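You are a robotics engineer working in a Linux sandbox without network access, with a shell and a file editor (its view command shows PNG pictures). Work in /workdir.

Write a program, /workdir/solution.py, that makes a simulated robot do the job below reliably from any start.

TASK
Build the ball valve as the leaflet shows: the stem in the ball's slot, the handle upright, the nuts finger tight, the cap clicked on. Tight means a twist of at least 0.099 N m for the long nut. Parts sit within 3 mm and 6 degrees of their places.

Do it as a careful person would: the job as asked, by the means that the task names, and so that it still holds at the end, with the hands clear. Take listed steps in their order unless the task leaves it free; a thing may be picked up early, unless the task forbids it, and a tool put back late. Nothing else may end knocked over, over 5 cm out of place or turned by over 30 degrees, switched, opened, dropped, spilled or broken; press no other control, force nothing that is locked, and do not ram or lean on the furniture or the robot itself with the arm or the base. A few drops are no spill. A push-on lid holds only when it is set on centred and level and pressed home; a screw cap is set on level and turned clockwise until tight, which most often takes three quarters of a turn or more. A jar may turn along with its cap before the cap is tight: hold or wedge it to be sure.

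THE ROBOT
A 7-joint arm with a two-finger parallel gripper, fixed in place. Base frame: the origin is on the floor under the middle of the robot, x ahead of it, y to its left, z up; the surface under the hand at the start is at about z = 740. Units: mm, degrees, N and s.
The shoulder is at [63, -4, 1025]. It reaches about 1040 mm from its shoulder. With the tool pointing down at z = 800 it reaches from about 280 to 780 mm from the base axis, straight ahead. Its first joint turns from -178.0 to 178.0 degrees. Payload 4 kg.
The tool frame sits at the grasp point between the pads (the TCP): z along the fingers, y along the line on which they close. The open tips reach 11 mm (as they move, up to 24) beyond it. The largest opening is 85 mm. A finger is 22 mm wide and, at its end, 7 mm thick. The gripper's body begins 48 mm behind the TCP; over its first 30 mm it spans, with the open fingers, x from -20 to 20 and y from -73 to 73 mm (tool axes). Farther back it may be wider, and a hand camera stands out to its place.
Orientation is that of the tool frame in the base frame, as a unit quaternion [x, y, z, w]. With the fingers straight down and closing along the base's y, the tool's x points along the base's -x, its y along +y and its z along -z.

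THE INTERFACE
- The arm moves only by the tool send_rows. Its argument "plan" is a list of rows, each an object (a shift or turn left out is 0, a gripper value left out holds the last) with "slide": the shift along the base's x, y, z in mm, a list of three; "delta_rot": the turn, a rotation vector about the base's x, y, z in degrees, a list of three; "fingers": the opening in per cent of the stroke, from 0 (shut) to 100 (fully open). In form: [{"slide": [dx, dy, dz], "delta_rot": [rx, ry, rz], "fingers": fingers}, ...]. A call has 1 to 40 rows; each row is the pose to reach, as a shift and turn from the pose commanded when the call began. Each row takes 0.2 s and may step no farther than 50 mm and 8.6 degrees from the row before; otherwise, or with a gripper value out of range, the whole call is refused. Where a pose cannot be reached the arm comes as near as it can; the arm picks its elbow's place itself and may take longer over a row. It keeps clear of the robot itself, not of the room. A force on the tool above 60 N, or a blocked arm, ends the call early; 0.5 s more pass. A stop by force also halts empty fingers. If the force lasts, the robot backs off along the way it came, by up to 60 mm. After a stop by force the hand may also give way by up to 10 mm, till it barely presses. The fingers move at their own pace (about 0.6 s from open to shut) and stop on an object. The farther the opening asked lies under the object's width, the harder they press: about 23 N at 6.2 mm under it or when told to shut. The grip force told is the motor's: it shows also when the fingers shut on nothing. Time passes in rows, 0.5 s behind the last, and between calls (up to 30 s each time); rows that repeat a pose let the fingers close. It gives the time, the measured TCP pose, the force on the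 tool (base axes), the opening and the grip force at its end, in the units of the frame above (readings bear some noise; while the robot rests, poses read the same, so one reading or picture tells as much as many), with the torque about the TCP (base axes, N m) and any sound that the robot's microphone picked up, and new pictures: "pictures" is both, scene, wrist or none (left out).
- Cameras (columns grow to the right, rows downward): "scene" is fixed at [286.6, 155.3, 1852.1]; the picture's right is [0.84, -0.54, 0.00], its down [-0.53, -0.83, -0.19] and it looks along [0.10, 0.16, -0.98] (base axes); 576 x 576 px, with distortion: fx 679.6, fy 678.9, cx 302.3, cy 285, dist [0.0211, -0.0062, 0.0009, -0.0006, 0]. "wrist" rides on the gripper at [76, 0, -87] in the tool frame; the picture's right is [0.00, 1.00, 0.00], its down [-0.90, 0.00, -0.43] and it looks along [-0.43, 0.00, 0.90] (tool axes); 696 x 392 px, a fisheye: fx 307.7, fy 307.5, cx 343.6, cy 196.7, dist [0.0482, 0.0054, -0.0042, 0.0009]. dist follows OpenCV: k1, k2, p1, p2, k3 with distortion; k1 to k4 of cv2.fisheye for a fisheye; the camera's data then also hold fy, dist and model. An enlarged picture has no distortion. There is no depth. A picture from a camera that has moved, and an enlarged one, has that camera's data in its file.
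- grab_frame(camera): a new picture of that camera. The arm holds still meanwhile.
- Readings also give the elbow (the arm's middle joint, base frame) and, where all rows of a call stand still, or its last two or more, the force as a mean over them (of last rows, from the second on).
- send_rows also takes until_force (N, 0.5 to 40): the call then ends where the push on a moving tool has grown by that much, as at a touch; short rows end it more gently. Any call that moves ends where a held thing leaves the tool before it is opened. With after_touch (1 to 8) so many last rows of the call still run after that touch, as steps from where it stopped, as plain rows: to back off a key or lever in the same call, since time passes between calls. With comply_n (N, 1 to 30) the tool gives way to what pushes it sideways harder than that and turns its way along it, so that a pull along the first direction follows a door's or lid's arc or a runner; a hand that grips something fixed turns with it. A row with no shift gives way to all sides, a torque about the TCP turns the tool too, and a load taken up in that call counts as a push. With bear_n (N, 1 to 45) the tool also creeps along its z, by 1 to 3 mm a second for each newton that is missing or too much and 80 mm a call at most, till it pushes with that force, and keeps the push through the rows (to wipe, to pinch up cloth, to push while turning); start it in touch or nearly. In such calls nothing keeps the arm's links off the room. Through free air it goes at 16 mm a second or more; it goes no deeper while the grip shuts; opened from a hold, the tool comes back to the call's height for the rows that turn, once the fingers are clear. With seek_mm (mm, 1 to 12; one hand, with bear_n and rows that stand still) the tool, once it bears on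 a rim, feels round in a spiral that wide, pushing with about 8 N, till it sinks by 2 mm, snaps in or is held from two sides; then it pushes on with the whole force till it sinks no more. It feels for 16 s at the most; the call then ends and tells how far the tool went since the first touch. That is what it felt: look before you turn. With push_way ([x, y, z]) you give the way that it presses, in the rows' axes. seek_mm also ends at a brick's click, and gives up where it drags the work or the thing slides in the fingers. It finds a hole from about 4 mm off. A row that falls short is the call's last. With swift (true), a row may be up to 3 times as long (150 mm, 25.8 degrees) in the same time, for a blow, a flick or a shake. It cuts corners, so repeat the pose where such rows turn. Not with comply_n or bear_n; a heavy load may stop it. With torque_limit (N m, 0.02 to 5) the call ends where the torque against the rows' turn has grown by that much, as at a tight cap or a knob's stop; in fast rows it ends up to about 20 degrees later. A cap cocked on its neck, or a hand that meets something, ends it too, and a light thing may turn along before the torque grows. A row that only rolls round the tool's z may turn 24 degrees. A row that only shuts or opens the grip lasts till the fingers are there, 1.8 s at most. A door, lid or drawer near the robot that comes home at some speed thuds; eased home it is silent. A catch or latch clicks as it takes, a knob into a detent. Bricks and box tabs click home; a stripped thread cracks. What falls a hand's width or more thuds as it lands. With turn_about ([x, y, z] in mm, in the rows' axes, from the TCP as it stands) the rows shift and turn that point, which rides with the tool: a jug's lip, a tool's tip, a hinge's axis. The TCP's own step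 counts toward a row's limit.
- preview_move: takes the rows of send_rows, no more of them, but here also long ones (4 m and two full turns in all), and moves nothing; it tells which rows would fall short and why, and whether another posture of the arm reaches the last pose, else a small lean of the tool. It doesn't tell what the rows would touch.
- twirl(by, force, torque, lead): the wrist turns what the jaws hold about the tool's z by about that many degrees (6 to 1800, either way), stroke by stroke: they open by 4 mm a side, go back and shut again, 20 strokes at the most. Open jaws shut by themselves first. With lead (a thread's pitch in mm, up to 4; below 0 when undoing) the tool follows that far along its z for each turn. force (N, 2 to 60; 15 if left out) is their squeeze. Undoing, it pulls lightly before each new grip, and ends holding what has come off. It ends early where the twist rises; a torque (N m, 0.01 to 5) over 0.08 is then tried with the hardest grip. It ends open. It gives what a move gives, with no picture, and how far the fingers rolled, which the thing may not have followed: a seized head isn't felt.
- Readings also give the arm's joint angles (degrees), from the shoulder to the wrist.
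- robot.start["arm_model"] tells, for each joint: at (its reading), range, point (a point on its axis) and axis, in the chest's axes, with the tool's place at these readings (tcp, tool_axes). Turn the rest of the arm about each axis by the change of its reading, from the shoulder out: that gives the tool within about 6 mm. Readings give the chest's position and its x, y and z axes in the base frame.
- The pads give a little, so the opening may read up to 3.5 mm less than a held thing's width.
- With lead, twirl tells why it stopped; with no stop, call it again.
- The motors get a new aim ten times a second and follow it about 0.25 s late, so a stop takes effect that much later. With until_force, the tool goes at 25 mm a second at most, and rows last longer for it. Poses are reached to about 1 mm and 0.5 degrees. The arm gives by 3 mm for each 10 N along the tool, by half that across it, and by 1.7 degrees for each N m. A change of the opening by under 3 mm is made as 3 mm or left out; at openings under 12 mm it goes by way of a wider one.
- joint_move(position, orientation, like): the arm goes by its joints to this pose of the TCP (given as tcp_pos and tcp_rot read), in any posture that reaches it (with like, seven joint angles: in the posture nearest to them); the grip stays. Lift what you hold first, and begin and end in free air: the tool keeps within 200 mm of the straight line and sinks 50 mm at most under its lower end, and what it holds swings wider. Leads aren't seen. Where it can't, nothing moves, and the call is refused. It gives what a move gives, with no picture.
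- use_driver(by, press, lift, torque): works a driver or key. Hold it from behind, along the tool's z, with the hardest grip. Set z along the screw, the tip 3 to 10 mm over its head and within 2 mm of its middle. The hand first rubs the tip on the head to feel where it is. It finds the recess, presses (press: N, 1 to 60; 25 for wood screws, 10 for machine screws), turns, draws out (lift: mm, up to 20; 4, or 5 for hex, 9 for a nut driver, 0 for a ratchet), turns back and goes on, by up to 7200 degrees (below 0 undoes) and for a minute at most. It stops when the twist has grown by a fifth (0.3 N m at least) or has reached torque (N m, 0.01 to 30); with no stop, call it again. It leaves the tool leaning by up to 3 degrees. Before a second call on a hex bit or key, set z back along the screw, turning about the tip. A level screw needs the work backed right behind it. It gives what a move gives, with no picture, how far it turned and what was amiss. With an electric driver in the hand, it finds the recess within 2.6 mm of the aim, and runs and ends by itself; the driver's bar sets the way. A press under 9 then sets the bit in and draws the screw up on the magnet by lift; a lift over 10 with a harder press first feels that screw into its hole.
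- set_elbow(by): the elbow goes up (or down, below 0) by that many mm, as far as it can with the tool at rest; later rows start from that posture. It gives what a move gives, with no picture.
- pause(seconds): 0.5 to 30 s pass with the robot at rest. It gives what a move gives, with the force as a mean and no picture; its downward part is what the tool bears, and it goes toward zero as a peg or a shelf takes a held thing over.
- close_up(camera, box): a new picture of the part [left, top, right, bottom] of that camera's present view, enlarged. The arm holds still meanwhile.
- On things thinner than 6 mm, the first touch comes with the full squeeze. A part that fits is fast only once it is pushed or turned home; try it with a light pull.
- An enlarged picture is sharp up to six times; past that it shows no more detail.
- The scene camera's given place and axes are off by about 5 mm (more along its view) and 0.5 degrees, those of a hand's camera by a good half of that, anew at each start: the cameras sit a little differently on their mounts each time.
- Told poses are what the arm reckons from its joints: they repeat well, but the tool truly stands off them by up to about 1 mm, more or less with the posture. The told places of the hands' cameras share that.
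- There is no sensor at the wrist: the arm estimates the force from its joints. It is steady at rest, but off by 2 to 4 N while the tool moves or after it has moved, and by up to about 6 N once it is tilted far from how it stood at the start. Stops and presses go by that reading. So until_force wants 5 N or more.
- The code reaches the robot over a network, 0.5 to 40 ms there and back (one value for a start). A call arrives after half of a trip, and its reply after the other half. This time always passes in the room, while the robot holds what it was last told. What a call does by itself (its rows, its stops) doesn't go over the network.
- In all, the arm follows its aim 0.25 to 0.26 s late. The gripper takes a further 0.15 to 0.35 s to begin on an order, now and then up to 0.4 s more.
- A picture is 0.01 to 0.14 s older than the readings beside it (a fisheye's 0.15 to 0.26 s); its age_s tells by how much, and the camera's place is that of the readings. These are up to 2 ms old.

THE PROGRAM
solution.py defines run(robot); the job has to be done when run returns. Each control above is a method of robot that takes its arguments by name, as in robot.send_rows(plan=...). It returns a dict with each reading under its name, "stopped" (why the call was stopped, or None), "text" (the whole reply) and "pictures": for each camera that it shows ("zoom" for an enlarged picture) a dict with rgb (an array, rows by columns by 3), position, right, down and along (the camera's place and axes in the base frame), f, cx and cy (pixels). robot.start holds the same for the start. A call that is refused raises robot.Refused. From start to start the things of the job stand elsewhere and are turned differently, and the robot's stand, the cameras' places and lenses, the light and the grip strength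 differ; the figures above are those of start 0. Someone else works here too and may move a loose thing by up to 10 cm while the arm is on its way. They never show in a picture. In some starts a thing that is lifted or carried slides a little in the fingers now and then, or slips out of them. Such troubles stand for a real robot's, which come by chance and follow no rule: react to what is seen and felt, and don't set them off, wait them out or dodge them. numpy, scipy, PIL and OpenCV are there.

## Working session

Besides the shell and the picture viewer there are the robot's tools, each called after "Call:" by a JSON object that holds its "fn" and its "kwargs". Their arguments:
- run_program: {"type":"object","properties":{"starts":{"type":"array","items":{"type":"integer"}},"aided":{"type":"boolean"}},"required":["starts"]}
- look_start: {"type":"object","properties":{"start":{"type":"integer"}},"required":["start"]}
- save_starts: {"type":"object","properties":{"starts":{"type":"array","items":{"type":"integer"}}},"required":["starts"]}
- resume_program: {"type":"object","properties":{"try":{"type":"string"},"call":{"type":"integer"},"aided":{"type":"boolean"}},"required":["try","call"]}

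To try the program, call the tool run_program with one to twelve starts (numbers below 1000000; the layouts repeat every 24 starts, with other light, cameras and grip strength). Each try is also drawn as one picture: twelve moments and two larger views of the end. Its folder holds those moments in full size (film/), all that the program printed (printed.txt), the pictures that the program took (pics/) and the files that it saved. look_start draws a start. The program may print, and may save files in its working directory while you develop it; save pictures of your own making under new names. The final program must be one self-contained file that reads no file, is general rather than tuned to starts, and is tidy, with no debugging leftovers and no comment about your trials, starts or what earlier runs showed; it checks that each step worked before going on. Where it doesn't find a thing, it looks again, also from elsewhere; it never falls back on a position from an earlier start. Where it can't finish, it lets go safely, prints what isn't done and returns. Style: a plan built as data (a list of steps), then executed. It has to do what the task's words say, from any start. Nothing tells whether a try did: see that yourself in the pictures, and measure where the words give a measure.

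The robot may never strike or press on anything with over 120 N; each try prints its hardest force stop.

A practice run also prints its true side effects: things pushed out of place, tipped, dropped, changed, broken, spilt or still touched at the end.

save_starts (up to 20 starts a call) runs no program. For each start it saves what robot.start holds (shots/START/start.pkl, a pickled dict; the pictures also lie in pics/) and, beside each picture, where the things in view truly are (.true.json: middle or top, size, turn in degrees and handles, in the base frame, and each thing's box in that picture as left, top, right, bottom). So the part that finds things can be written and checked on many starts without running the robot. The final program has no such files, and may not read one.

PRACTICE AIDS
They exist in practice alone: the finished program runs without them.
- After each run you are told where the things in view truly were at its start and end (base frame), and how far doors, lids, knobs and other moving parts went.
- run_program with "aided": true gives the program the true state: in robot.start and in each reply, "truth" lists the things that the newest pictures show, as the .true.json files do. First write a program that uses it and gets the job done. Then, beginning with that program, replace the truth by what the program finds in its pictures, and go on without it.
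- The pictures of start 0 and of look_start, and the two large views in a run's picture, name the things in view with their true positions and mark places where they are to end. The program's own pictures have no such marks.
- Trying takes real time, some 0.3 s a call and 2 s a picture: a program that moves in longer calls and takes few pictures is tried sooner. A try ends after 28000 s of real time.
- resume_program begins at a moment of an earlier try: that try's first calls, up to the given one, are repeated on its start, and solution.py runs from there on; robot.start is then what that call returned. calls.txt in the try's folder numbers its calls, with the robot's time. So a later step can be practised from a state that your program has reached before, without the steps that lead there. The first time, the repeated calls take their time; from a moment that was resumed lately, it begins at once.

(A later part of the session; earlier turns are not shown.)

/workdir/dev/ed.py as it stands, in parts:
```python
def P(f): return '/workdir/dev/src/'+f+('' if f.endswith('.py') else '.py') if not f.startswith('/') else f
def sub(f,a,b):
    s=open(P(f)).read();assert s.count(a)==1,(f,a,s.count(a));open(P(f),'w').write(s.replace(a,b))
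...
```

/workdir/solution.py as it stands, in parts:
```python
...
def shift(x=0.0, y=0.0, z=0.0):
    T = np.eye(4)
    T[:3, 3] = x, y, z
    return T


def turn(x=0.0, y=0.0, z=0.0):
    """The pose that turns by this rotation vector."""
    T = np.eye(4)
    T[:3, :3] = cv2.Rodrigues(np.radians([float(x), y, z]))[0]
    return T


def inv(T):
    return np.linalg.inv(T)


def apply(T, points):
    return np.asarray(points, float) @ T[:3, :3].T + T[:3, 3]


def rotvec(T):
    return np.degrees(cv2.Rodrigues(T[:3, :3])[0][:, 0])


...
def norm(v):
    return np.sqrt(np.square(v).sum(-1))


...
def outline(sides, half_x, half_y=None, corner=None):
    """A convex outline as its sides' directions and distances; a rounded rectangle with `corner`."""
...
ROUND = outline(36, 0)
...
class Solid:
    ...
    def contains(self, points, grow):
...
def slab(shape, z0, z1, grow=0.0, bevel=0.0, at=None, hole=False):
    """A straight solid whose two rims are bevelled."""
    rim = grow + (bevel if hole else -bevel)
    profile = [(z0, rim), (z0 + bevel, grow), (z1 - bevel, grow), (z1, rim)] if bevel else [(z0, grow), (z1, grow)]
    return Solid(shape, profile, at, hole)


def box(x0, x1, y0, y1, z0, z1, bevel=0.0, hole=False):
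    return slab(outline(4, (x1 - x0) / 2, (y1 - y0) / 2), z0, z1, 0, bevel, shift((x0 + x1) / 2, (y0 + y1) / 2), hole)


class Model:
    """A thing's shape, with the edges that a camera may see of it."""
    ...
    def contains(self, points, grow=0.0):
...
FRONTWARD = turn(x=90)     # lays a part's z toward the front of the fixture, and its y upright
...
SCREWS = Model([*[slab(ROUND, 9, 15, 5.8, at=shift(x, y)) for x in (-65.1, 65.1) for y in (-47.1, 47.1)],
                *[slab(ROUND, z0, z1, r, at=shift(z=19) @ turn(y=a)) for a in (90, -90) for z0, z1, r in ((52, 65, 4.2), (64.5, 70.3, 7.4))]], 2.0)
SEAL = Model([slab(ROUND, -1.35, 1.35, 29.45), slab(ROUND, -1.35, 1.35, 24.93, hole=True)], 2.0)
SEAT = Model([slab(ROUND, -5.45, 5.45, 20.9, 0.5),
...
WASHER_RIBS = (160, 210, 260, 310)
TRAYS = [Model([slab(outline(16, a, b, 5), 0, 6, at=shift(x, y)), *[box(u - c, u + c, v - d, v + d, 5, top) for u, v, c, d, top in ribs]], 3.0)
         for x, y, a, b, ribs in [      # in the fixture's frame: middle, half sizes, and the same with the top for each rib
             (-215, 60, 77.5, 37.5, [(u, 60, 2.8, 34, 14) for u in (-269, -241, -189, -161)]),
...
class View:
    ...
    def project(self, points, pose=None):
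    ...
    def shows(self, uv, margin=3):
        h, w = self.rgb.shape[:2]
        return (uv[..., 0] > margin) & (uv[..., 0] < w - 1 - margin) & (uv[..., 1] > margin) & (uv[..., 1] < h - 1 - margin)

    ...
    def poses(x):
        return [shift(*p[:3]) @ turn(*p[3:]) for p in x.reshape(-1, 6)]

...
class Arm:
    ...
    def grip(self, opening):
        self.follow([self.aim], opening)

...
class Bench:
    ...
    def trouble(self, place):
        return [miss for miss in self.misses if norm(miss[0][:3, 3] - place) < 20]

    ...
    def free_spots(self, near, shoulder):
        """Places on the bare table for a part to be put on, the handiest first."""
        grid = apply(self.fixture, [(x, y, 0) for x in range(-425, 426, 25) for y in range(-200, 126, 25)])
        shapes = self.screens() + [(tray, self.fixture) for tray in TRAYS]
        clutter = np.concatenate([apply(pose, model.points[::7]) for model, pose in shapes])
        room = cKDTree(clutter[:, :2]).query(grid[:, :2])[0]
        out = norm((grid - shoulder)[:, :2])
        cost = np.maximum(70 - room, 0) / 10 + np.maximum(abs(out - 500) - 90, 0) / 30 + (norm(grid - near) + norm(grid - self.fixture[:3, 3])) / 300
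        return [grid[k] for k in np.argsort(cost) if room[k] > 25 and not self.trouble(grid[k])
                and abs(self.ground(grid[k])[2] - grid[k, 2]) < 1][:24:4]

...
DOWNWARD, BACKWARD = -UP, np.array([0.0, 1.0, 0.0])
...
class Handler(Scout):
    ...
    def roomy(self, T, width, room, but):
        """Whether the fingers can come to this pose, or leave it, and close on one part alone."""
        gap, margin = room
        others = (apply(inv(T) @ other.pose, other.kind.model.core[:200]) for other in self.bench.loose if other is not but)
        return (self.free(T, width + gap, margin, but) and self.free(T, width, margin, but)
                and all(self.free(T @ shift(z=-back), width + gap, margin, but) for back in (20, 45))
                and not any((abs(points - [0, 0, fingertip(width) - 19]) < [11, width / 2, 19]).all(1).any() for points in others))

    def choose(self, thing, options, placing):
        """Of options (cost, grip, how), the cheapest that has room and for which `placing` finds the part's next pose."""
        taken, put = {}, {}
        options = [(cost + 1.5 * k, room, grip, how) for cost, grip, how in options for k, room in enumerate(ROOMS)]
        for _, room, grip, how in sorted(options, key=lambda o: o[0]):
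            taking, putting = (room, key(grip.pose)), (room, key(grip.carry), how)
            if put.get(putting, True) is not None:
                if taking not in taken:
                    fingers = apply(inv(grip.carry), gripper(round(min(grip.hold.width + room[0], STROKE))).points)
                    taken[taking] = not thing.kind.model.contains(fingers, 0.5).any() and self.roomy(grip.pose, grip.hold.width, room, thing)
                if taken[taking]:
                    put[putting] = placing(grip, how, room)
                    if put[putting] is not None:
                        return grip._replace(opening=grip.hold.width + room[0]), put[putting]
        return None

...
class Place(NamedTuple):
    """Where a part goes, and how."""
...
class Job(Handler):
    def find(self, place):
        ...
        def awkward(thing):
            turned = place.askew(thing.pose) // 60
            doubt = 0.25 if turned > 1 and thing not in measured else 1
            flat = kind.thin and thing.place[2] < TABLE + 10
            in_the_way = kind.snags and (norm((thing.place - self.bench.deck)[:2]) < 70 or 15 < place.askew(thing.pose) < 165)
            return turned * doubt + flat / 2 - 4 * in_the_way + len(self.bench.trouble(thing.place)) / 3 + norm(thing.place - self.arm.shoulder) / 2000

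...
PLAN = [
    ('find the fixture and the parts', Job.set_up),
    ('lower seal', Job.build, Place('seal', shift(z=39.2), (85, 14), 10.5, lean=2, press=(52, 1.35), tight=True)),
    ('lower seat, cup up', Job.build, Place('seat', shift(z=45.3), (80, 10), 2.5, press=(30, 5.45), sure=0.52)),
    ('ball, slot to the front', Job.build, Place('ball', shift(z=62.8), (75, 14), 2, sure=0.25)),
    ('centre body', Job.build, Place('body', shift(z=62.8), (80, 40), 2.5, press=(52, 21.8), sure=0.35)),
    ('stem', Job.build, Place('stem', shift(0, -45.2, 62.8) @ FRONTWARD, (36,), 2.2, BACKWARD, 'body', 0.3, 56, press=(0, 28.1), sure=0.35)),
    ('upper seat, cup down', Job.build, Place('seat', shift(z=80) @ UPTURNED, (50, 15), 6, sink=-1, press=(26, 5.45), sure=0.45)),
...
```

```bash
cd /workdir; cat dev/src/d_arm.py; cat dev/t33.py
```

```text
# ---------------------------------------------------------------- the arm

STROKE = 85.0
UP = np.array([0.0, 0.0, 1.0])


def hand(yaw, tilt=0.0, position=(0, 0, 0)):
    """The tool pointing down, its camera looking along `yaw`, its fingers leaning that way by `tilt`."""
    return shift(*position) @ turn(z=yaw) @ turn(y=180 - tilt)


def lean(T):
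    """The rotation vector that tips the tool from straight down to where it points."""
    return unit(cross(-UP, T[:3, 2])) * angle_between(-UP, T[:3, 2])


def tilt_for(up):
    """The hand's tilt at which this direction of the tool frame points up."""
    return round(np.degrees(np.arctan2(-up[0], -up[2])), 1)


def hand_yaw(T):
    return heading((turn(*-lean(T)) @ T)[:3, 1]) - 90


def fingertip(opening):
    """How far the fingertips reach beyond the TCP."""
    return np.sqrt(57.5 ** 2 - (opening / 2 - 5.6) ** 2) - 33.0


def pinching(point, yaw, tilt, sink, width):
    """The tool pose whose pads close on the point, with their lowest corner `sink` under it."""
    T, slope = hand(yaw, tilt), np.radians(abs(tilt))
    inward = np.clip(0.6 * sink / max(np.tan(slope), 1e-6), 4, 11)
    under = point - UP * (sink - inward * np.sin(slope))
    return placed(T, under - apply(T, [np.sign(tilt) * (11 - inward), 0, fingertip(width)]))


def between_pads(points, width):
    """Whether the pads, this far apart, bear on some of these points of the tool frame."""
    return ((abs(points[:, 0]) < 10) & (abs(points[:, 1]) > width / 2 - 1.5) & (points[:, 2] < fingertip(width) - 1.5)).any()


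@lru_cache(None)
def gripper(opening):
    """The hand's shape in the tool frame."""
    t, h = fingertip(opening), opening / 2
    finger = [(11, h, h + 7.5, t - 38, t), (8, h, h + 12, t - 38, t - 14), (14, h + 1, h + 30, t - 56, t - 35),
              (20, min(h + 1, max(0.6 * h, 9)), h + 14, -50, t - 39)]
    return Model([*[box(-x, x, *sorted((side * a, side * b)), z0, z1) for x, a, b, z0, z1 in finger for side in (-1, 1)],
                  box(-20, 20, -h - 14, h + 14, -98, -48), box(-14, 14, -0.45 * h - 56, 0.45 * h + 56, -102, -48),
                  box(-44, 44, -44, 44, -260, -97), box(-62, -36, -16, 16, -120, -76), box(40, 85, -46, 46, -160, -118),
                  slab(outline(4, 16), -32, 0, at=shift(76, 0, -87) @ turn(y=-25.5))], 4.0)


class Arm:
    """Moves the tool and takes the hand camera's pictures. `aim` is the pose last commanded."""

    def __init__(self, robot):
        self.robot = robot
        self.state = robot.start
        self.aim = self.pose
        self.mount, self.heard = np.eye(4), ''
        self.wide = robot.start['pictures']['wrist']
        self.camera = inv(self.pose) @ View(self.wide).told
        model = robot.start['arm_model']
        joints = robot.start['chest position'] + np.array([*model['point'], model['tcp']]) @ np.array(robot.start['chest axes'])
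        self.shoulder = np.r_[joints[0, :2], joints[1, 2]]
        self.upper, self.fore, self.hand = norm(np.diff(joints[1::2], axis=0))

    @property
    def pose(self):
        T = shift(*self.state['tcp_pos'])
        T[:3, :3] = Rotation.from_quat(self.state['tcp_rot']).as_matrix()
        return T

    @property
    def opening(self):
        return self.state['opening']

    @property
    def force(self):
        return np.array(self.state['wrist_force'])

    @property
    def shape(self):
        return gripper(int(np.clip(round(self.opening), 0, STROKE))), self.pose

    @property
    def twisted(self):
        """Whether the shoulder has come to face away from the hand."""
        return abs(wrap(self.state['joint angles'][0] - heading(self.wrist(self.pose)))) > 135

    def wrist(self, T):
        """The wrist's middle, from the shoulder."""
        return T[:3, 3] - self.hand * T[:3, 2] - self.shoulder

    def elbow(self, T):
        """The highest place of the elbow, from the shoulder."""
        wrist = self.wrist(T)
        way, along = unit(wrist), (self.upper ** 2 - self.fore ** 2 + wrist @ wrist) / (2 * norm(wrist))
        return way * along + unit(UP - way * way[2]) * np.sqrt(max(self.upper ** 2 - along ** 2, 0))

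    def within(self, T):
        """The pose, moved toward the robot or away from it as far as its reach demands."""
        wrist = self.wrist(T)
        out = np.clip(norm(wrist[:2]), 215, np.sqrt((self.upper + self.fore - 14) ** 2 - wrist[2] ** 2))
        return shift(*unit(wrist[:2]) * out - wrist[:2]) @ T

    def bend(self, T):
        """The wrist's bend in degrees; below 0 where it is bent the unusual way."""
        forearm, axis = unit(self.wrist(T) - self.elbow(T)), T[:3, 2]
        usual = cross(forearm, axis) @ unit(cross(UP, self.wrist(T)))
        return angle_between(forearm, axis) if forearm @ axis < 0 < usual else np.degrees(np.arcsin(usual))

    def reaches(self, T):
        return norm((self.within(T) - T)[:3, 3]) < 0.01 and 12 < self.bend(T) < 108

    def roll(self, T):
        """About the last joint's angle that this pose takes."""
        return wrap(180 + hand_yaw(T) - heading(self.wrist(T)))

    def swing(self, T):
        """The turn of the hand that leads to T without winding the last joint past its end."""
        now, joint = self.aim, self.state['joint angles'][6]
        wound = joint + wrap(self.roll(now) - joint)
        goal = min(self.roll(T) + np.array([-360, 0, 360]), key=lambda a: abs(a - wound) + 16 * max(abs(a) - 175, 0))
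        return goal - wound + wrap(heading(self.wrist(T)) - heading(self.wrist(now)))

    def effort(self, T):
        """How awkward the pose is for the arm; about 1 is worth avoiding."""
        sideways = abs(T[:3, 2] @ unit(cross(UP, self.wrist(T))))
        return max(abs(self.roll(T)) - 140, 0) / 40 + abs(self.swing(T)) / 300 + 1.5 * sideways + max(28 - self.bend(T), 0) / 4

    @staticmethod
    def between(A, B, step=42.0, swing=None):
        """Poses from A to B, a row apart."""
        yaw, tipped, tipping, way = hand_yaw(A), lean(A), lean(B) - lean(A), B[:3, 3] - A[:3, 3]
        swing = wrap(hand_yaw(B) - yaw) if swing is None else swing + wrap(hand_yaw(B) - yaw - swing)
        n = int(max(1, np.ceil(norm(way) / step), np.ceil((abs(swing) + norm(tipping)) / 8)))
        return [placed(turn(*tipped + tipping * s) @ hand(yaw + swing * s), A[:3, 3] + way * s) for s in np.arange(1, n + 1) / n]

    def note(self, reply):
        self.state = reply
        self.heard += reply['text'].partition('heard:')[2].partition('\n')[0]

    def follow(self, poses, opening=None, **options):
        """Go through these poses. Returns why the arm stopped short, or None."""
        fingers = {} if opening is None else {'fingers': float(np.clip(opening / STROKE * 100, 0, 100))}
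        while poses:
            turned = np.cumsum([norm(rotvec(b @ inv(a))) for a, b in zip([self.aim] + poses, poses)])
            n = min(40, int((turned < 170).sum()))
            plan = [{'slide': (T - self.aim)[:3, 3].tolist(), 'delta_rot': rotvec(T @ inv(self.aim)).tolist(), **fingers} for T in poses[:n]]
            self.note(self.robot.send_rows(plan=plan, **options))
            if self.state['stopped'] or 'out of reach' in self.state['text']:
                self.aim = self.pose
                return self.state['stopped'] or 'out of reach'
            self.aim, poses = poses[n - 1], poses[n:]
        return None

    def go(self, T, opening=None, step=42.0, **options):
        return self.follow(self.between(self.aim, T, step), opening, **options)

    def move(self, way, opening=None, step=42.0, **options):
        return self.go(shift(*way) @ self.aim, opening, step, **options)

    def grip(self, opening):
        self.follow([self.aim], opening)

    def pinch(self, width, thin):
        """Close on a part: first just up to it, so that the fingers do not strike it."""
        self.grip(width - 0.4)
        self.grip(min(width - 3.7, self.opening - 3.2) if thin else 0)

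    def nip(self, width):
        """Close on a flat part until it is just felt; a harder grip with the pads' very ends squeezes it out."""
        for under in (0.7, 1.2, 1.7):
            self.follow([self.aim] * 3, width - under)
            if self.state['grip_force'] > 1.2:
                break
            self.grip(width + 5)

    def holds(self, hold):
        return abs(self.opening - hold.width + 0.5) < 3.5 and self.state['grip_force'] > 0.4

    def unwind(self):
        """Rise, and go by the joints to the arm's plain posture."""
        self.go(self.within(placed(self.pose, np.r_[self.pose[:2, 3], self.shoulder[2] + 60])))
        bearing = heading(self.pose[:3, 3] - self.shoulder)
        T = hand(bearing + 180, 0, self.shoulder + apply(turn(z=bearing), [420, 0, 80]))
        self.state = self.robot.joint_move(position=T[:3, 3].tolist(), orientation=Rotation.from_matrix(T[:3, :3]).as_quat().tolist(),
                                           like=[float(bearing), 20, 0, 75, 0, 85, 0])
        self.aim = self.pose

    def touch(self, T, force, step):
        """Go toward T until something is met; a first stop may be the force reading's drift. Returns how far short it is."""
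        if self.go(T, step=step, until_force=force) and norm((self.pose - T)[:3, 3]) > 4:
            self.go(T, step=2, until_force=force)
        return norm((self.pose - T)[:3, 3])

    def bear(self, way, force, most=45):
        """From a touch, push along `way` with this force, aiming at `most` so far."""
        for _ in range(8):
            missing = force + self.force @ way
            step = min(missing / 2.6, 6, most)
            if missing < 3 or step < 0.5 or self.move(way * step, step=2):
                break
            most -= step

    def push(self, way, force):
        """Bear on something; then ease off, staying where the push has led."""
        self.bear(way, force)
        self.move(way * min((self.pose - self.aim)[:3, 3] @ way, 0), step=5)

    def twirl(self, degrees, torque, lead):
        self.state = self.robot.twirl(by=degrees, force=15, torque=torque, lead=lead)
        self.aim = self.pose

    def rest_elbow(self):
        """In free air: bring the elbow back up, and the aim back to where the tool is."""
        low = self.shoulder[2] + self.elbow(self.pose)[2] - self.state['elbow'][2]
        if low > 15 and abs(self.roll(self.pose)) < 160:
            self.state = self.robot.set_elbow(by=float(low + 10))
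        if norm((self.aim - self.pose)[:3, 3]) > 1.2 or norm(rotvec(self.aim @ inv(self.pose))) > 0.6:
            self.aim = self.pose

    def look(self, point, half):
        """An enlarged picture of what lies within `half` mm of the point, once the arm has come to rest."""
        self.note(self.robot.pause(seconds=0.6))
        lens, pose = View(self.wide), self.pose @ self.camera
        u, v = lens.project(point, pose @ self.mount)
        height, width = lens.rgb.shape[:2]
        size = np.clip(half / norm(point - pose[:3, 3]) * self.wide['f'], width / 12, height / 2 - 1)
        u, v = np.clip(u, size, width - size), np.clip(v, size, height - size)
        reply = self.robot.close_up(camera='wrist', box=[float(c) for c in (u - size, v - size, u + size, v + size)])
        return View(reply['pictures']['zoom'], self.mount, [self.shape])

    def viewing(self, point, distance, yaw, tilt):
        """The tool pose that has the point on the camera's axis."""
        T = hand(yaw, tilt)
        return placed(T, point - apply(T @ self.camera, [0, 0, distance]))
from lib import *
import time,sys
kind=KINDS['seal'];states=pickle.load(open('/tmp/states.pkl','rb'))
for f,T in states:
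    d=unpack(f);j=d['job'];b=j.bench;b.loose=[t for t in b.loose if t.kind is not kind];F=b.fixture;j.arm.aim=j.arm.within(F@hand(90,0,(0,-120,330)))
    th=Thing(kind,F@T);row={};t0=time.time()
    for a in (0,-20,20,40,-40):
        best=[]
        for S in kind.twins:
            U=th.pose@S@shift(26.2)@turn(y=a)
            if (th.pose@S)[2,2]<0: continue
            for side,tilt in product((90,-90),(0,20,-20,40,-40)):
                H=U@pinching(np.zeros(3),side,tilt,4,6.5);ln=angle_between(H[:3,2],-UP)
                if ln<55 and j.free(H,14,2.0) and not SEAL.contains(apply(inv(th.pose)@H,gripper(14).points),0.7).any() and j.roomy(H,7,(7,2),th): best.append((round(ln),tilt,*apply(inv(F),U[:3,3]).round().astype(int).tolist()))
        if best: row[a]=(len(best),min(best))
    print(f[8:19],T[:3,3].round(),row,round(time.time()-t0),flush=True)
```

```bash
cd /workdir; cat dev/src/*.py > solution.py; python3 -m pyflakes solution.py 2>&1 | head; awk 'length>140{c++} END{print c+0, "lines over 140"}' solution.py; awk '{ if (length>m) m=length } END {print m}' solution.py; python3 - <<'E'
import ast,re,collections
src=open('/workdir/solution.py').read()
t=ast.parse(src)
defs=[n.name for n in ast.walk(t) if isinstance(n,(ast.FunctionDef,ast.ClassDef))]+[x.id for n in t.body if isinstance(n,ast.Assign) for tg in n.targets for x in ast.walk(tg) if isinstance(x,ast.Name)]
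words=collections.Counter(re.findall(r'\w+',src))
print([d for d in defs if words[d]<2])
attrs={n.attr for n in ast.walk(t) if isinstance(n,ast.Attribute) and isinstance(n.ctx,ast.Store)}
loads={n.attr for n in ast.walk(t) if isinstance(n,ast.Attribute) and isinstance(n.ctx,ast.Load)}
print(attrs-loads)
import importlib.util,time
t0=time.time();s=importlib.util.spec_from_file_location('s','/workdir/solution.py');m=importlib.util.module_from_spec(s);s.loader.exec_module(m);print(len(m.PLAN),time.time()-t0)
E
head -5 solution.py; grep -n "open(\|import " solution.py | head -20; cat dev/src/c_view.py
```

```text
python3.13: No module named pyflakes
8 lines over 140
151
['run']
set()
30 0.5909981727600098
from collections import Counter, namedtuple
from functools import cached_property, lru_cache
from itertools import product
from typing import NamedTuple

1:from collections import Counter, namedtuple
2:from functools import cached_property, lru_cache
3:from itertools import product
4:from typing import NamedTuple
6:import cv2
7:import numpy as np
8:from scipy.optimize import least_squares
9:from scipy.spatial import cKDTree
10:from scipy.spatial.transform import Rotation


# ---------------------------------------------------------------- pictures


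# Each paint's tint (red against green, blue against green, lightness; all as logarithms) and its scatter.
PAINTS = {
    'table': ((-0.20, -0.17, 4.75), (0.04, 0.035, 0.40)),
    'tray': ((0.00, 0.03, 4.52), (0.03, 0.03, 0.15)),
    'steel': ((-0.01, -0.05, 5.00), (0.08, 0.06, 0.50)),
    'black': ((0.02, 0.01, 3.80), (0.04, 0.04, 0.30)),
    'teal': ((-0.46, -0.14, 4.85), (0.10, 0.06, 0.40)),
    'brass': ((0.20, -0.70, 4.70), (0.12, 0.22, 0.50)),
    'red': ((0.95, -0.08, 4.60), (0.28, 0.12, 0.50)),
    'blue': ((-0.23, 0.25, 4.55), (0.10, 0.11, 0.40)),
}


def tint(rgb):
    c = np.log(rgb + 4)
    return np.stack([c[..., 0] - c[..., 1], c[..., 2] - c[..., 1], c.mean(-1)], -1)


class View:
    """A picture with its camera; `mount` corrects the camera's told pose, and `hand` is the gripper's shape and pose."""

    def __init__(self, picture, mount=np.eye(4), hand=()):
        self.data, self.hand = picture, list(hand)
        self.rgb = picture['rgb'].astype(np.float32)
        told = np.eye(4)
        told[:3] = np.stack([picture[k] for k in ('right', 'down', 'along', 'position')], 1)
        told[:3, :3] = Rotation.from_matrix(told[:3, :3]).as_matrix()
        self.told = told
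        self.pose = told @ mount

    @property
    def eye(self):
        return self.pose[:3, 3]

    def project(self, points, pose=None):
        p, d = apply(inv(self.pose if pose is None else pose), points), self.data
        x, y, z = p[..., 0], p[..., 1], p[..., 2]
        if d.get('model') == 'fisheye':
            r = np.hypot(x, y) + 1e-9
            t = np.arctan2(r, z)
            scale = t * np.polyval([*d['dist'][::-1], 1], t * t) / r
            u, v = x * scale, y * scale
        else:
            u, v = x / np.maximum(z, 1), y / np.maximum(z, 1)
            if 'dist' in d:
                k1, k2, p1, p2, k3 = d['dist']
                r2 = np.minimum(u * u + v * v, 1)
                scale = 1 + r2 * (k1 + r2 * (k2 + r2 * k3))
                u, v = (u * scale + 2 * p1 * u * v + p2 * (r2 + 2 * u * u),
                        v * scale + 2 * p2 * u * v + p1 * (r2 + 2 * v * v))
        return np.stack([d['cx'] + d['f'] * u, d['cy'] + d.get('fy', d['f']) * v], -1)

    def shows(self, uv, margin=3):
        h, w = self.rgb.shape[:2]
        return (uv[..., 0] > margin) & (uv[..., 0] < w - 1 - margin) & (uv[..., 1] > margin) & (uv[..., 1] < h - 1 - margin)

    def scale(self, point):
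        """Pixels per mm at this point."""
        return self.data['f'] / max(apply(inv(self.pose), point)[2], 1)

    @cached_property
    def tone(self):
        """The picture, smoothed, with its dark tones spread."""
        return cv2.GaussianBlur(np.sqrt(self.rgb + 10) * 20, (0, 0), 1.0)

    @cached_property
    def cast(self):
        """How the picture's colours are off, going by the table and the trays in it."""
        t = tint(cv2.resize(self.rgb, (100, 100), interpolation=cv2.INTER_AREA)).reshape(-1, 3)
        off = np.concatenate([t - PAINTS['table'][0], (t - PAINTS['tray'][0])[::3]])
        cast = np.zeros(3)
        for width in (0.1, 0.08, 0.06, 0.05, 0.04, 0.03):
            weight = np.exp(-0.5 * (((off - cast) / [width, width, 4 * width]) ** 2).sum(1))
            cast = weight @ off / (weight.sum() + 1)
        return cast

    def paint(self, name, rgb):
        """How likely these colours of the picture are this paint and no other."""
        t = tint(rgb) - self.cast
        odds = {k: np.exp(-0.5 * (((t - mean) / scatter) ** 2).sum(-1)) / np.prod(scatter) for k, (mean, scatter) in PAINTS.items()}
        return (odds[name] / (sum(odds.values()) + 1)).astype(np.float32)

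    def coat(self, kind, T, screens=()):
        """What share of the thing is in sight, and how far that share has the thing's paint."""
        points = apply(T, kind.model.core[:300])
        uv = self.project(points)
        uv = uv[self.shows(uv) & ~screened(points, self.eye, [*screens, *self.hand])]
        return len(uv) / len(points), self.paint(kind.paint, sample(self.rgb, uv)).mean() if len(uv) else 0.0

    def plan(self, middle, half, scale):
        """The picture as from straight above: `half` mm round `middle` and at its height, `scale` pixels to a mm."""
        n = int(half * scale)
        steps = np.arange(-n, n + 1) / scale
        uv = self.project(middle + np.dstack([*np.meshgrid(steps, -steps), np.zeros((len(steps),) * 2)]))
        smooth = cv2.GaussianBlur(self.rgb, (0, 0), max(0.4 * self.scale(middle) / scale, 0.3))
        x, y, z = (self.eye - middle) * scale
        plan = View({'rgb': sample(smooth, uv), 'position': self.eye, 'right': (1, 0, 0), 'down': (0, -1, 0), 'along': (0, 0, -1),
                     'f': z, 'cx': n + x, 'cy': n - y})
        return plan, self.shows(uv)

    def trace(self, model, T, screens=()):
        """The model's visible edge points, their places and normals in the picture, and their weights."""
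        k, weight = model.visible(T, self.eye, screens)
        points = model.points[k]
        uv = self.project(apply(T, points))
        along = self.project(apply(T, points + 0.1 * model.tangents[k])) - uv
        weight = weight * np.minimum(norm(along) / (0.1 * self.scale(T[:3, 3])), 1)
        seen = self.shows(uv)
        return points[seen], uv[seen], unit(along[seen])[:, ::-1] * [1, -1], weight[seen]

    def nearest_edge(self, uv, normal, reach):
        """How far along each normal the best edge lies (pixels), and how distinct it is (0 to 1)."""
        n = int(np.ceil(reach)) + 2
        steps = np.arange(-n, n + 1.0)
        line = uv[:, None] + normal[:, None] * steps[:, None]
        side = normal[:, None, ::-1] * [1.5, -1.5]
        left, middle, right = (sample(self.tone, line + k * side) for k in (-1, 0, 1))
        across = norm(np.gradient(left + middle + right, axis=1)) / 3
        power = np.maximum(across - norm(left - right) / 3, 0)
        peak = np.zeros_like(power, bool)
        peak[:, 1:-1] = (across[:, 1:-1] >= across[:, :-2]) & (across[:, 1:-1] > across[:, 2:])
        merit = peak * power / (power + 8) * np.exp(-(steps / reach) ** 2)
        best = np.clip(merit.argmax(1), 1, 2 * n - 1)
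        rows = np.arange(len(uv))
        a, b, c = (across[rows, best + k] for k in (-1, 0, 1))
        fine = np.clip(0.5 * (a - c) / np.minimum(a - 2 * b + c, -1e-6), -0.5, 0.5)
        found = power[rows, best] * peak[rows, best]
        return steps[best] + fine, found ** 2 / (found ** 2 + 9)


def sample(image, uv):
    flat = uv.reshape(-1, uv.shape[-2], 2).astype(np.float32)
    out = cv2.remap(image, flat, None, cv2.INTER_LINEAR, borderMode=cv2.BORDER_REPLICATE)
    return out.reshape(uv.shape[:-1] + image.shape[2:])


def grain(rgb):
    """The edges' doubled direction at each pixel, longer where they are more distinct."""
    gx, gy = (cv2.Sobel(np.sqrt(rgb + 10) * 20, cv2.CV_32F, a, 1 - a, scale=0.125) for a in (1, 0))
    xx, yy, xy = (gx * gx).sum(2), (gy * gy).sum(2), (gx * gy).sum(2)
    return cv2.GaussianBlur(np.dstack([xx - yy, 2 * xy]) / (xx + yy + 60)[..., None], (0, 0), 0.8)


def stencil(plan, model, T, size):
    """What the model looks like in a plan view: its edges' doubled direction, and its silhouette against its surround."""
    _, uv, normal, weight = plan.trace(model, T)
    corner = len(plan.rgb) // 2 - size
    out = np.zeros((2 * size + 1, 2 * size + 1, 3), np.float32)
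    u, v = np.clip(np.round(uv).astype(int) - corner, 0, 2 * size).T
    nx, ny = normal.T
    np.add.at(out, (v, u), np.stack([nx * nx - ny * ny, 2 * nx * ny, 0 * nx], 1) * weight[:, None] / (weight.sum() + 1e-6))
    u, v = np.clip(np.round(plan.project(apply(T, model.core))).astype(int) - corner, 0, 2 * size).T
    inside = np.zeros(out.shape[:2], np.uint8)
    inside[v, u] = 1
    inside = cv2.morphologyEx(inside, cv2.MORPH_CLOSE, np.ones((3, 3)))
    around = cv2.dilate(inside, np.ones((7, 7))) - cv2.dilate(inside, np.ones((3, 3)))
    out[..., 2] = 0.5 * (inside / inside.sum() - around / around.sum())
    return out


def search(kind, view, middle, half, rests):
    """The likeliest poses of a thing that rests within `half` mm of `middle`, a point on the ground."""
    scale = min(24 / kind.model.radius, 1.6)
    found = []
    for rest in rests:
        centre = middle + rest[:3, 3]
        level = apply(placed(rest, centre), kind.model.points[kind.model.visible(placed(rest, centre), view.eye)[0]])[:, 2].mean()
        stretch = (view.eye[2] - level) / (view.eye[2] - centre[2])
        size = int(kind.model.radius * scale * norm(view.eye - centre) / (view.eye[2] - centre[2])) + 5
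        origin = view.eye + (centre - view.eye) * stretch
        plan, shown = view.plan(origin, half + size / scale, scale)
        field = np.dstack([grain(plan.rgb), view.paint(kind.paint, plan.rgb)]) * shown[..., None]
        poses = [placed(turn(z=yaw) @ rest, centre) for yaw in kind.yaws(rest)]
        scores = np.stack([cv2.matchTemplate(field, stencil(plan, kind.model, T, size), cv2.TM_CCORR) for T in poses])
        best = scores.max(0)
        for v, u in np.argwhere((best >= cv2.dilate(best, np.ones((9, 9)))) & (best > 0.25)):
            away = (np.array([u, v]) - len(best) // 2) * [1, -1] / scale / stretch
            found.append((best[v, u], shift(*away) @ poses[scores[:, v, u].argmax()]))
    return sorted(found, key=lambda f: -f[0])[:40]


def fit(model, T, views, spread, reaches=(1.6, 0.9, 0.5), screens=(), axes=np.eye(4)):
    """Pull the model's edges onto the pictures' edges. `spread` is how unsure the pose is in its three
    shifts and three turns, along `axes`. Returns the pose and the share of edges that agree with it."""
    start, x = T, np.zeros(6)
    spread = np.maximum(np.array(spread, float), 1e-4)

    def moved(x):
        step = axes[:3, :3] @ x[:3], axes[:3, :3] @ x[3:]
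        return placed(turn(*step[1]) @ start, start[:3, 3] + step[0])

    agree = 0.0
    for reach in reaches:
        traces = [(view, view.trace(model, moved(x), [*screens, *view.hand])) for view in views]
        traces = [(view, t) for view, t in traces if len(t[0]) > 8]
        if not traces:
            return T, 0.0
        for _ in range(3):
            T = moved(x)
            nudged = [moved(x + 0.01 * e) for e in np.eye(6)]
            rows, gaps, weights, shares, fine = [], [], [], [], []
            for view, (points, _, normal, weight) in traces:
                scale = view.scale(T[:3, 3])
                uv = view.project(apply(T, points))
                gap, distinct = view.nearest_edge(uv, normal, max(reach * scale, 2))
                rows.append(np.stack([((view.project(apply(N, points)) - uv) * normal).sum(1) for N in nudged], 1) * 100 / scale)
                gaps.append(gap / scale)
                weights.append(weight * distinct)
                shares.append(weight)
                fine.append(np.full(len(gap), max(0.4, 1.2 / scale)))
            J, gap, weight, share, fine = (np.concatenate(c) for c in (rows, gaps, weights, shares, fine))
            step = np.zeros(6)
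            for _ in range(4):
                w = weight / (1 + ((gap - J @ step) / (0.4 * reach)) ** 2) * 600 / share.sum()
                step = np.linalg.solve(J.T @ (J * w[:, None]) + np.diag(spread ** -2), J.T @ (w * gap) - x / spread ** 2)
            x = x + step
            agree = (weight * np.exp(-((gap - J @ step) / fine) ** 2)).sum() / share.sum()
    return moved(x), agree


def merit(kind, T, views, agree, screens):
    """How well a fitted pose bears out: by its edges, by its paint, and by how much of it is in sight."""
    seen, paint = np.array([view.coat(kind, T, screens) for view in views]).T
    return agree * np.sqrt((seen * paint).sum() / (seen.sum() + 1e-6)) * min(1, seen.max() / 0.6)


def slot_in(view, T):
    """The ball's pose, turned to the darkest upright stripe on its near side; and how much darker than both flanks that is."""
    x, z = (a.ravel() for a in np.meshgrid([-1, 0, 1], np.linspace(-6, 9, 12)))
    stripes = [np.stack([u, -np.sqrt(20.7 ** 2 - u ** 2 - z ** 2), z], 1) for u in (3 * x, x - 5.5, x + 5.5)]
    ahead = heading(apply(inv(T), view.eye)) + 90
    poses = [T @ turn(z=ahead + yaw) for yaw in np.arange(-56, 57.0)]
    light = np.log(view.rgb.mean(2) + 4)
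    slot, left, right = (sample(light, view.project(np.stack([apply(U, stripe) for U in poses]))).mean(1) for stripe in stripes)
    best = (np.minimum(left, right) - slot).argmax()
    T, _ = fit(BALL, poses[best], [view], (0.5, 0.5, 0.01, 0.01, 0.01, 4), (0.9, 0.5))
    return T, min(left[best], right[best]) - slot[best]


def calibrate(views, fixture):
    """The hand camera's true mount and the fixture's pose, from pictures of the fixture; and how well they fit."""
    marks = np.array([(x, y, z) for x, y in STUDS for z in (38, 110)] + [(x, y, 10) for x in (-76, 76) for y in (-58, 58)])
    fits = [fit(FIXTURE, fixture, [view], (8, 8, 6, 0.5, 0.5, 3), (9, 6, 3.5, 2, 1, 0.5)) for view in views]
    seen = [view.project(apply(T, marks)) for view, (T, _) in zip(views, fits)]
    spreads = np.array([(2, 2, 3, 0.3, 0.3, 0.3), (20, 20, 10, 0.1, 0.1, 5)] + [(0.3, 0.3, 0.3, 0.04, 0.04, 0.04)] * len(views))

    def poses(x):
        return [shift(*p[:3]) @ turn(*p[3:]) for p in x.reshape(-1, 6)]

    def misfit(x):
        mount, moved, *wobbles = poses(x)
        gaps = [view.project(apply(fixture @ moved, marks), view.told @ mount @ wobble) - uv for view, wobble, uv in zip(views, wobbles, seen)]
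        return np.concatenate([x / spreads.ravel(), np.ravel(gaps) / 0.4])

    mount, moved, *_ = poses(least_squares(misfit, np.zeros(spreads.size)).x)
    return mount, fixture @ moved, min(agree for _, agree in fits)


def find_leaflet(views, fixture):
    """The leaflet's pose, from the patch behind the fixture where no picture shows bare table."""
    tables = [cv2.GaussianBlur(view.paint('table', view.rgb), (0, 0), 4) for view in views]

    def bare(poses, inset):
        edge = [(x, inset, 0) for x in np.linspace(-190, 190, 30)] + [(s * (210 - inset), y, 0) for s in (-1, 1) for y in range(25, 130, 8)]
        points = np.stack([apply(T, edge) for T in poses])
        places = [view.project(points) for view in views]
        return np.max([sample(table, uv) * view.shows(uv) for table, view, uv in zip(tables, views, places)], 0).mean(1)

    best, steps = fixture @ shift(0, 170), np.linspace(-1, 1, 17)
    for span, turned, inset in ((240, 20, 22), (40, 6, 7), (10, 2, 4)):
        poses = [best @ shift(span * a, span * b / 2) @ turn(z=turned * c) for a in steps for b in steps for c in steps[::2]]
        best = poses[(bare(poses, -inset) - 2 * bare(poses, inset)).argmax()]
    return best
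```

```bash
cd /workdir; awk 'length>140{print FILENAME": "FNR": "length}' dev/src/*.py; cat dev/ed.py
```

```text
dev/src/b_models.py: 17: 147
dev/src/b_models.py: 52: 143
dev/src/c_view.py: 257: 143
dev/src/d_arm.py: 155: 141
dev/src/e_world.py: 118: 149
dev/src/g_build.py: 51: 141
dev/src/h_job.py: 46: 151
dev/src/h_job.py: 296: 141
def P(f): return '/workdir/dev/src/'+f+('' if f.endswith('.py') else '.py') if not f.startswith('/') else f
def sub(f,a,b):
    s=open(P(f)).read();assert s.count(a)==1,(f,a,s.count(a));open(P(f),'w').write(s.replace(a,b))
def cut(f,a,b,new):
    s=open(P(f)).read();i=s.index(a);j=s.index(b,i+1) if b else len(s);open(P(f),'w').write(s[:i]+new+s[j:])
```

```bash
cd /workdir/dev; cat > /tmp/e.py <<'E'
from ed import *
sub('b_models',"*[slab(ROUND, z0, z1, r, at=shift(z=19) @ turn(y=a)) for a in (90, -90) for z0, z1, r in ((52, 65, 4.2), (64.5, 70.3, 7.4))]], 2.0)",
 "*[slab(ROUND, z0, z1, r, at=shift(z=19) @ turn(y=a))\n                  for a in (90, -90) for z0, z1, r in ((52, 65, 4.2), (64.5, 70.3, 7.4))]], 2.0)")
sub('b_models',"TRAYS = [Model([slab(outline(16, a, b, 5), 0, 6, at=shift(x, y)), *[box(u - c, u + c, v - d, v + d, 5, top) for u, v, c, d, top in ribs]], 3.0)",
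 "TRAYS = [Model([slab(outline(16, a, b, 5), 0, 6, at=shift(x, y)),\n                *[box(u - c, u + c, v - d, v + d, 5, top) for u, v, c, d, top in ribs]], 3.0)")
sub('c_view',"        gaps = [view.project(apply(fixture @ moved, marks), view.told @ mount @ wobble) - uv for view, wobble, uv in zip(views, wobbles, seen)]",
 "        points = apply(fixture @ moved, marks)\n        gaps = [view.project(points, view.told @ mount @ wobble) - uv for view, wobble, uv in zip(views, wobbles, seen)]")
sub('d_arm',"            plan = [{'slide': (T - self.aim)[:3, 3].tolist(), 'delta_rot': rotvec(T @ inv(self.aim)).tolist(), **fingers} for T in poses[:n]]",
 "            plan = [{'slide': (T - self.aim)[:3, 3].tolist(), 'delta_rot': rotvec(T @ inv(self.aim)).tolist(), **fingers}\n                    for T in poses[:n]]")
sub('e_world',"        cost = np.maximum(70 - room, 0) / 10 + np.maximum(abs(out - 500) - 90, 0) / 30 + (norm(grid - near) + norm(grid - self.fixture[:3, 3])) / 300",
 "        way = norm(grid - near) + norm(grid - self.fixture[:3, 3])\n        cost = np.maximum(70 - room, 0) / 10 + np.maximum(abs(out - 500) - 90, 0) / 30 + way / 300")
sub('g_build',"                    taken[taking] = not thing.kind.model.contains(fingers, 0.5).any() and self.roomy(grip.pose, grip.hold.width, room, thing)",
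 "                    straddled = not thing.kind.model.contains(fingers, 0.5).any()\n                    taken[taking] = straddled and self.roomy(grip.pose, grip.hold.width, room, thing)")
sub('h_job',"            return turned * doubt + flat / 2 - 4 * in_the_way + len(self.bench.trouble(thing.place)) / 3 + norm(thing.place - self.arm.shoulder) / 2000",
 "            misses, far = len(self.bench.trouble(thing.place)), norm(thing.place - self.arm.shoulder)\n            return turned * doubt + flat / 2 - 4 * in_the_way + misses / 3 + far / 2000")
sub('h_job',"""    ('stem', Job.build, Place('stem', shift(0, -45.2, 62.8) @ FRONTWARD, (36,), 2.2, BACKWARD, 'body', 0.3, 56, press=(0, 28.1), sure=0.35)),""",
 """    ('stem', Job.build, Place('stem', shift(0, -45.2, 62.8) @ FRONTWARD, (36,), 2.2, BACKWARD, 'body', past=0.3, lean=56,
                              press=(0, 28.1), sure=0.35)),""")
s=open(P('a_geom')).read()
if not s.startswith('"""'):
    open(P('a_geom'),'w').write('''"""Builds the ball valve as its leaflet shows.

The parts are found by fitting their shapes to the hand camera's pictures. The steps are listed in PLAN; each one
is checked, and is begun afresh after a setback."""
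'''+s)
E
PYTHONPATH=.:$PYTHONPATH python3 /tmp/e.py; cd ..; cat dev/src/*.py > solution.py; awk 'length>140' solution.py | wc -l; python3 -c "
import solution as m; print(len(m.PLAN))"; cp -r dev/src dev/src_050; cat dev/lib.py | head -30
```

```text
0
30
import glob,pickle,os
_src=''.join(open(f).read() for f in sorted(glob.glob('/workdir/dev/src/*.py')))
exec(compile(_src,'/tmp/_all.py','exec'));open('/tmp/_all.py','w').write(_src)
np.set_printoptions(precision=2,suppress=True,linewidth=200)
from PIL import Image
def draw(view,items,screens=(),up=1):
    im=np.clip(view.rgb,0,255).astype(np.uint8).copy()
    if up!=1: im=cv2.resize(im,None,fx=up,fy=up,interpolation=cv2.INTER_CUBIC)
    for m,T in items:
        P,uv,n,w=view.trace(m,T,screens)
        for (u,v),ww in zip((uv+.5)*up-.5,w): cv2.circle(im,(int(u*16),int(v*16)),14,(255,0,0) if ww>.55 else (255,0,255),-1,cv2.LINE_AA,4)
    return im
def grid(ims,out='/tmp/a.png',cols=3,s=1):
    ims=[cv2.resize(i,None,fx=s,fy=s,interpolation=cv2.INTER_AREA) if s!=1 else i for i in ims]
    h=max(i.shape[0] for i in ims);w=max(i.shape[1] for i in ims);rows=(len(ims)+cols-1)//cols
    m=np.zeros((h*rows,w*cols,3),np.uint8)
    for k,i in enumerate(ims): m[k//cols*h:k//cols*h+i.shape[0],k%cols*w:k%cols*w+i.shape[1]]=i
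    Image.fromarray(m).save(out)
def T6(x): return shift(*x[:3])@turn(*x[3:])
def load(n):
    D=pickle.load(open(f'/workdir/dev/data/g{n}.pkl','rb'));U=[]
    for t in D['truth']:
        if not any(u['name']==t['name'] and norm(np.subtract(u['centre'],t['centre']))<4 for u in U): U.append(t)
    D['truth']=U;return D
class _R: pass
def unpack(f):
    """a k*.pkl -> dict with job, views"""
    d=pickle.load(open(f,'rb'));S=d['state'];r=_R();r.start=pickle.load(open(os.path.dirname(f)+'/start.pkl','rb'));j=Job(r);j.arm.mount=S['mount']
    F,L,lo,bu=S['bench'];b=j.bench=Bench(F);b.leaflet=L;b.loose=[Thing(KINDS[k],T) for k,T in lo];b.built=[Thing(KINDS[k],T) for k,T in bu]
    if S['held']: j.held=Thing(KINDS[S['held'][0]],S['held'][1])
```

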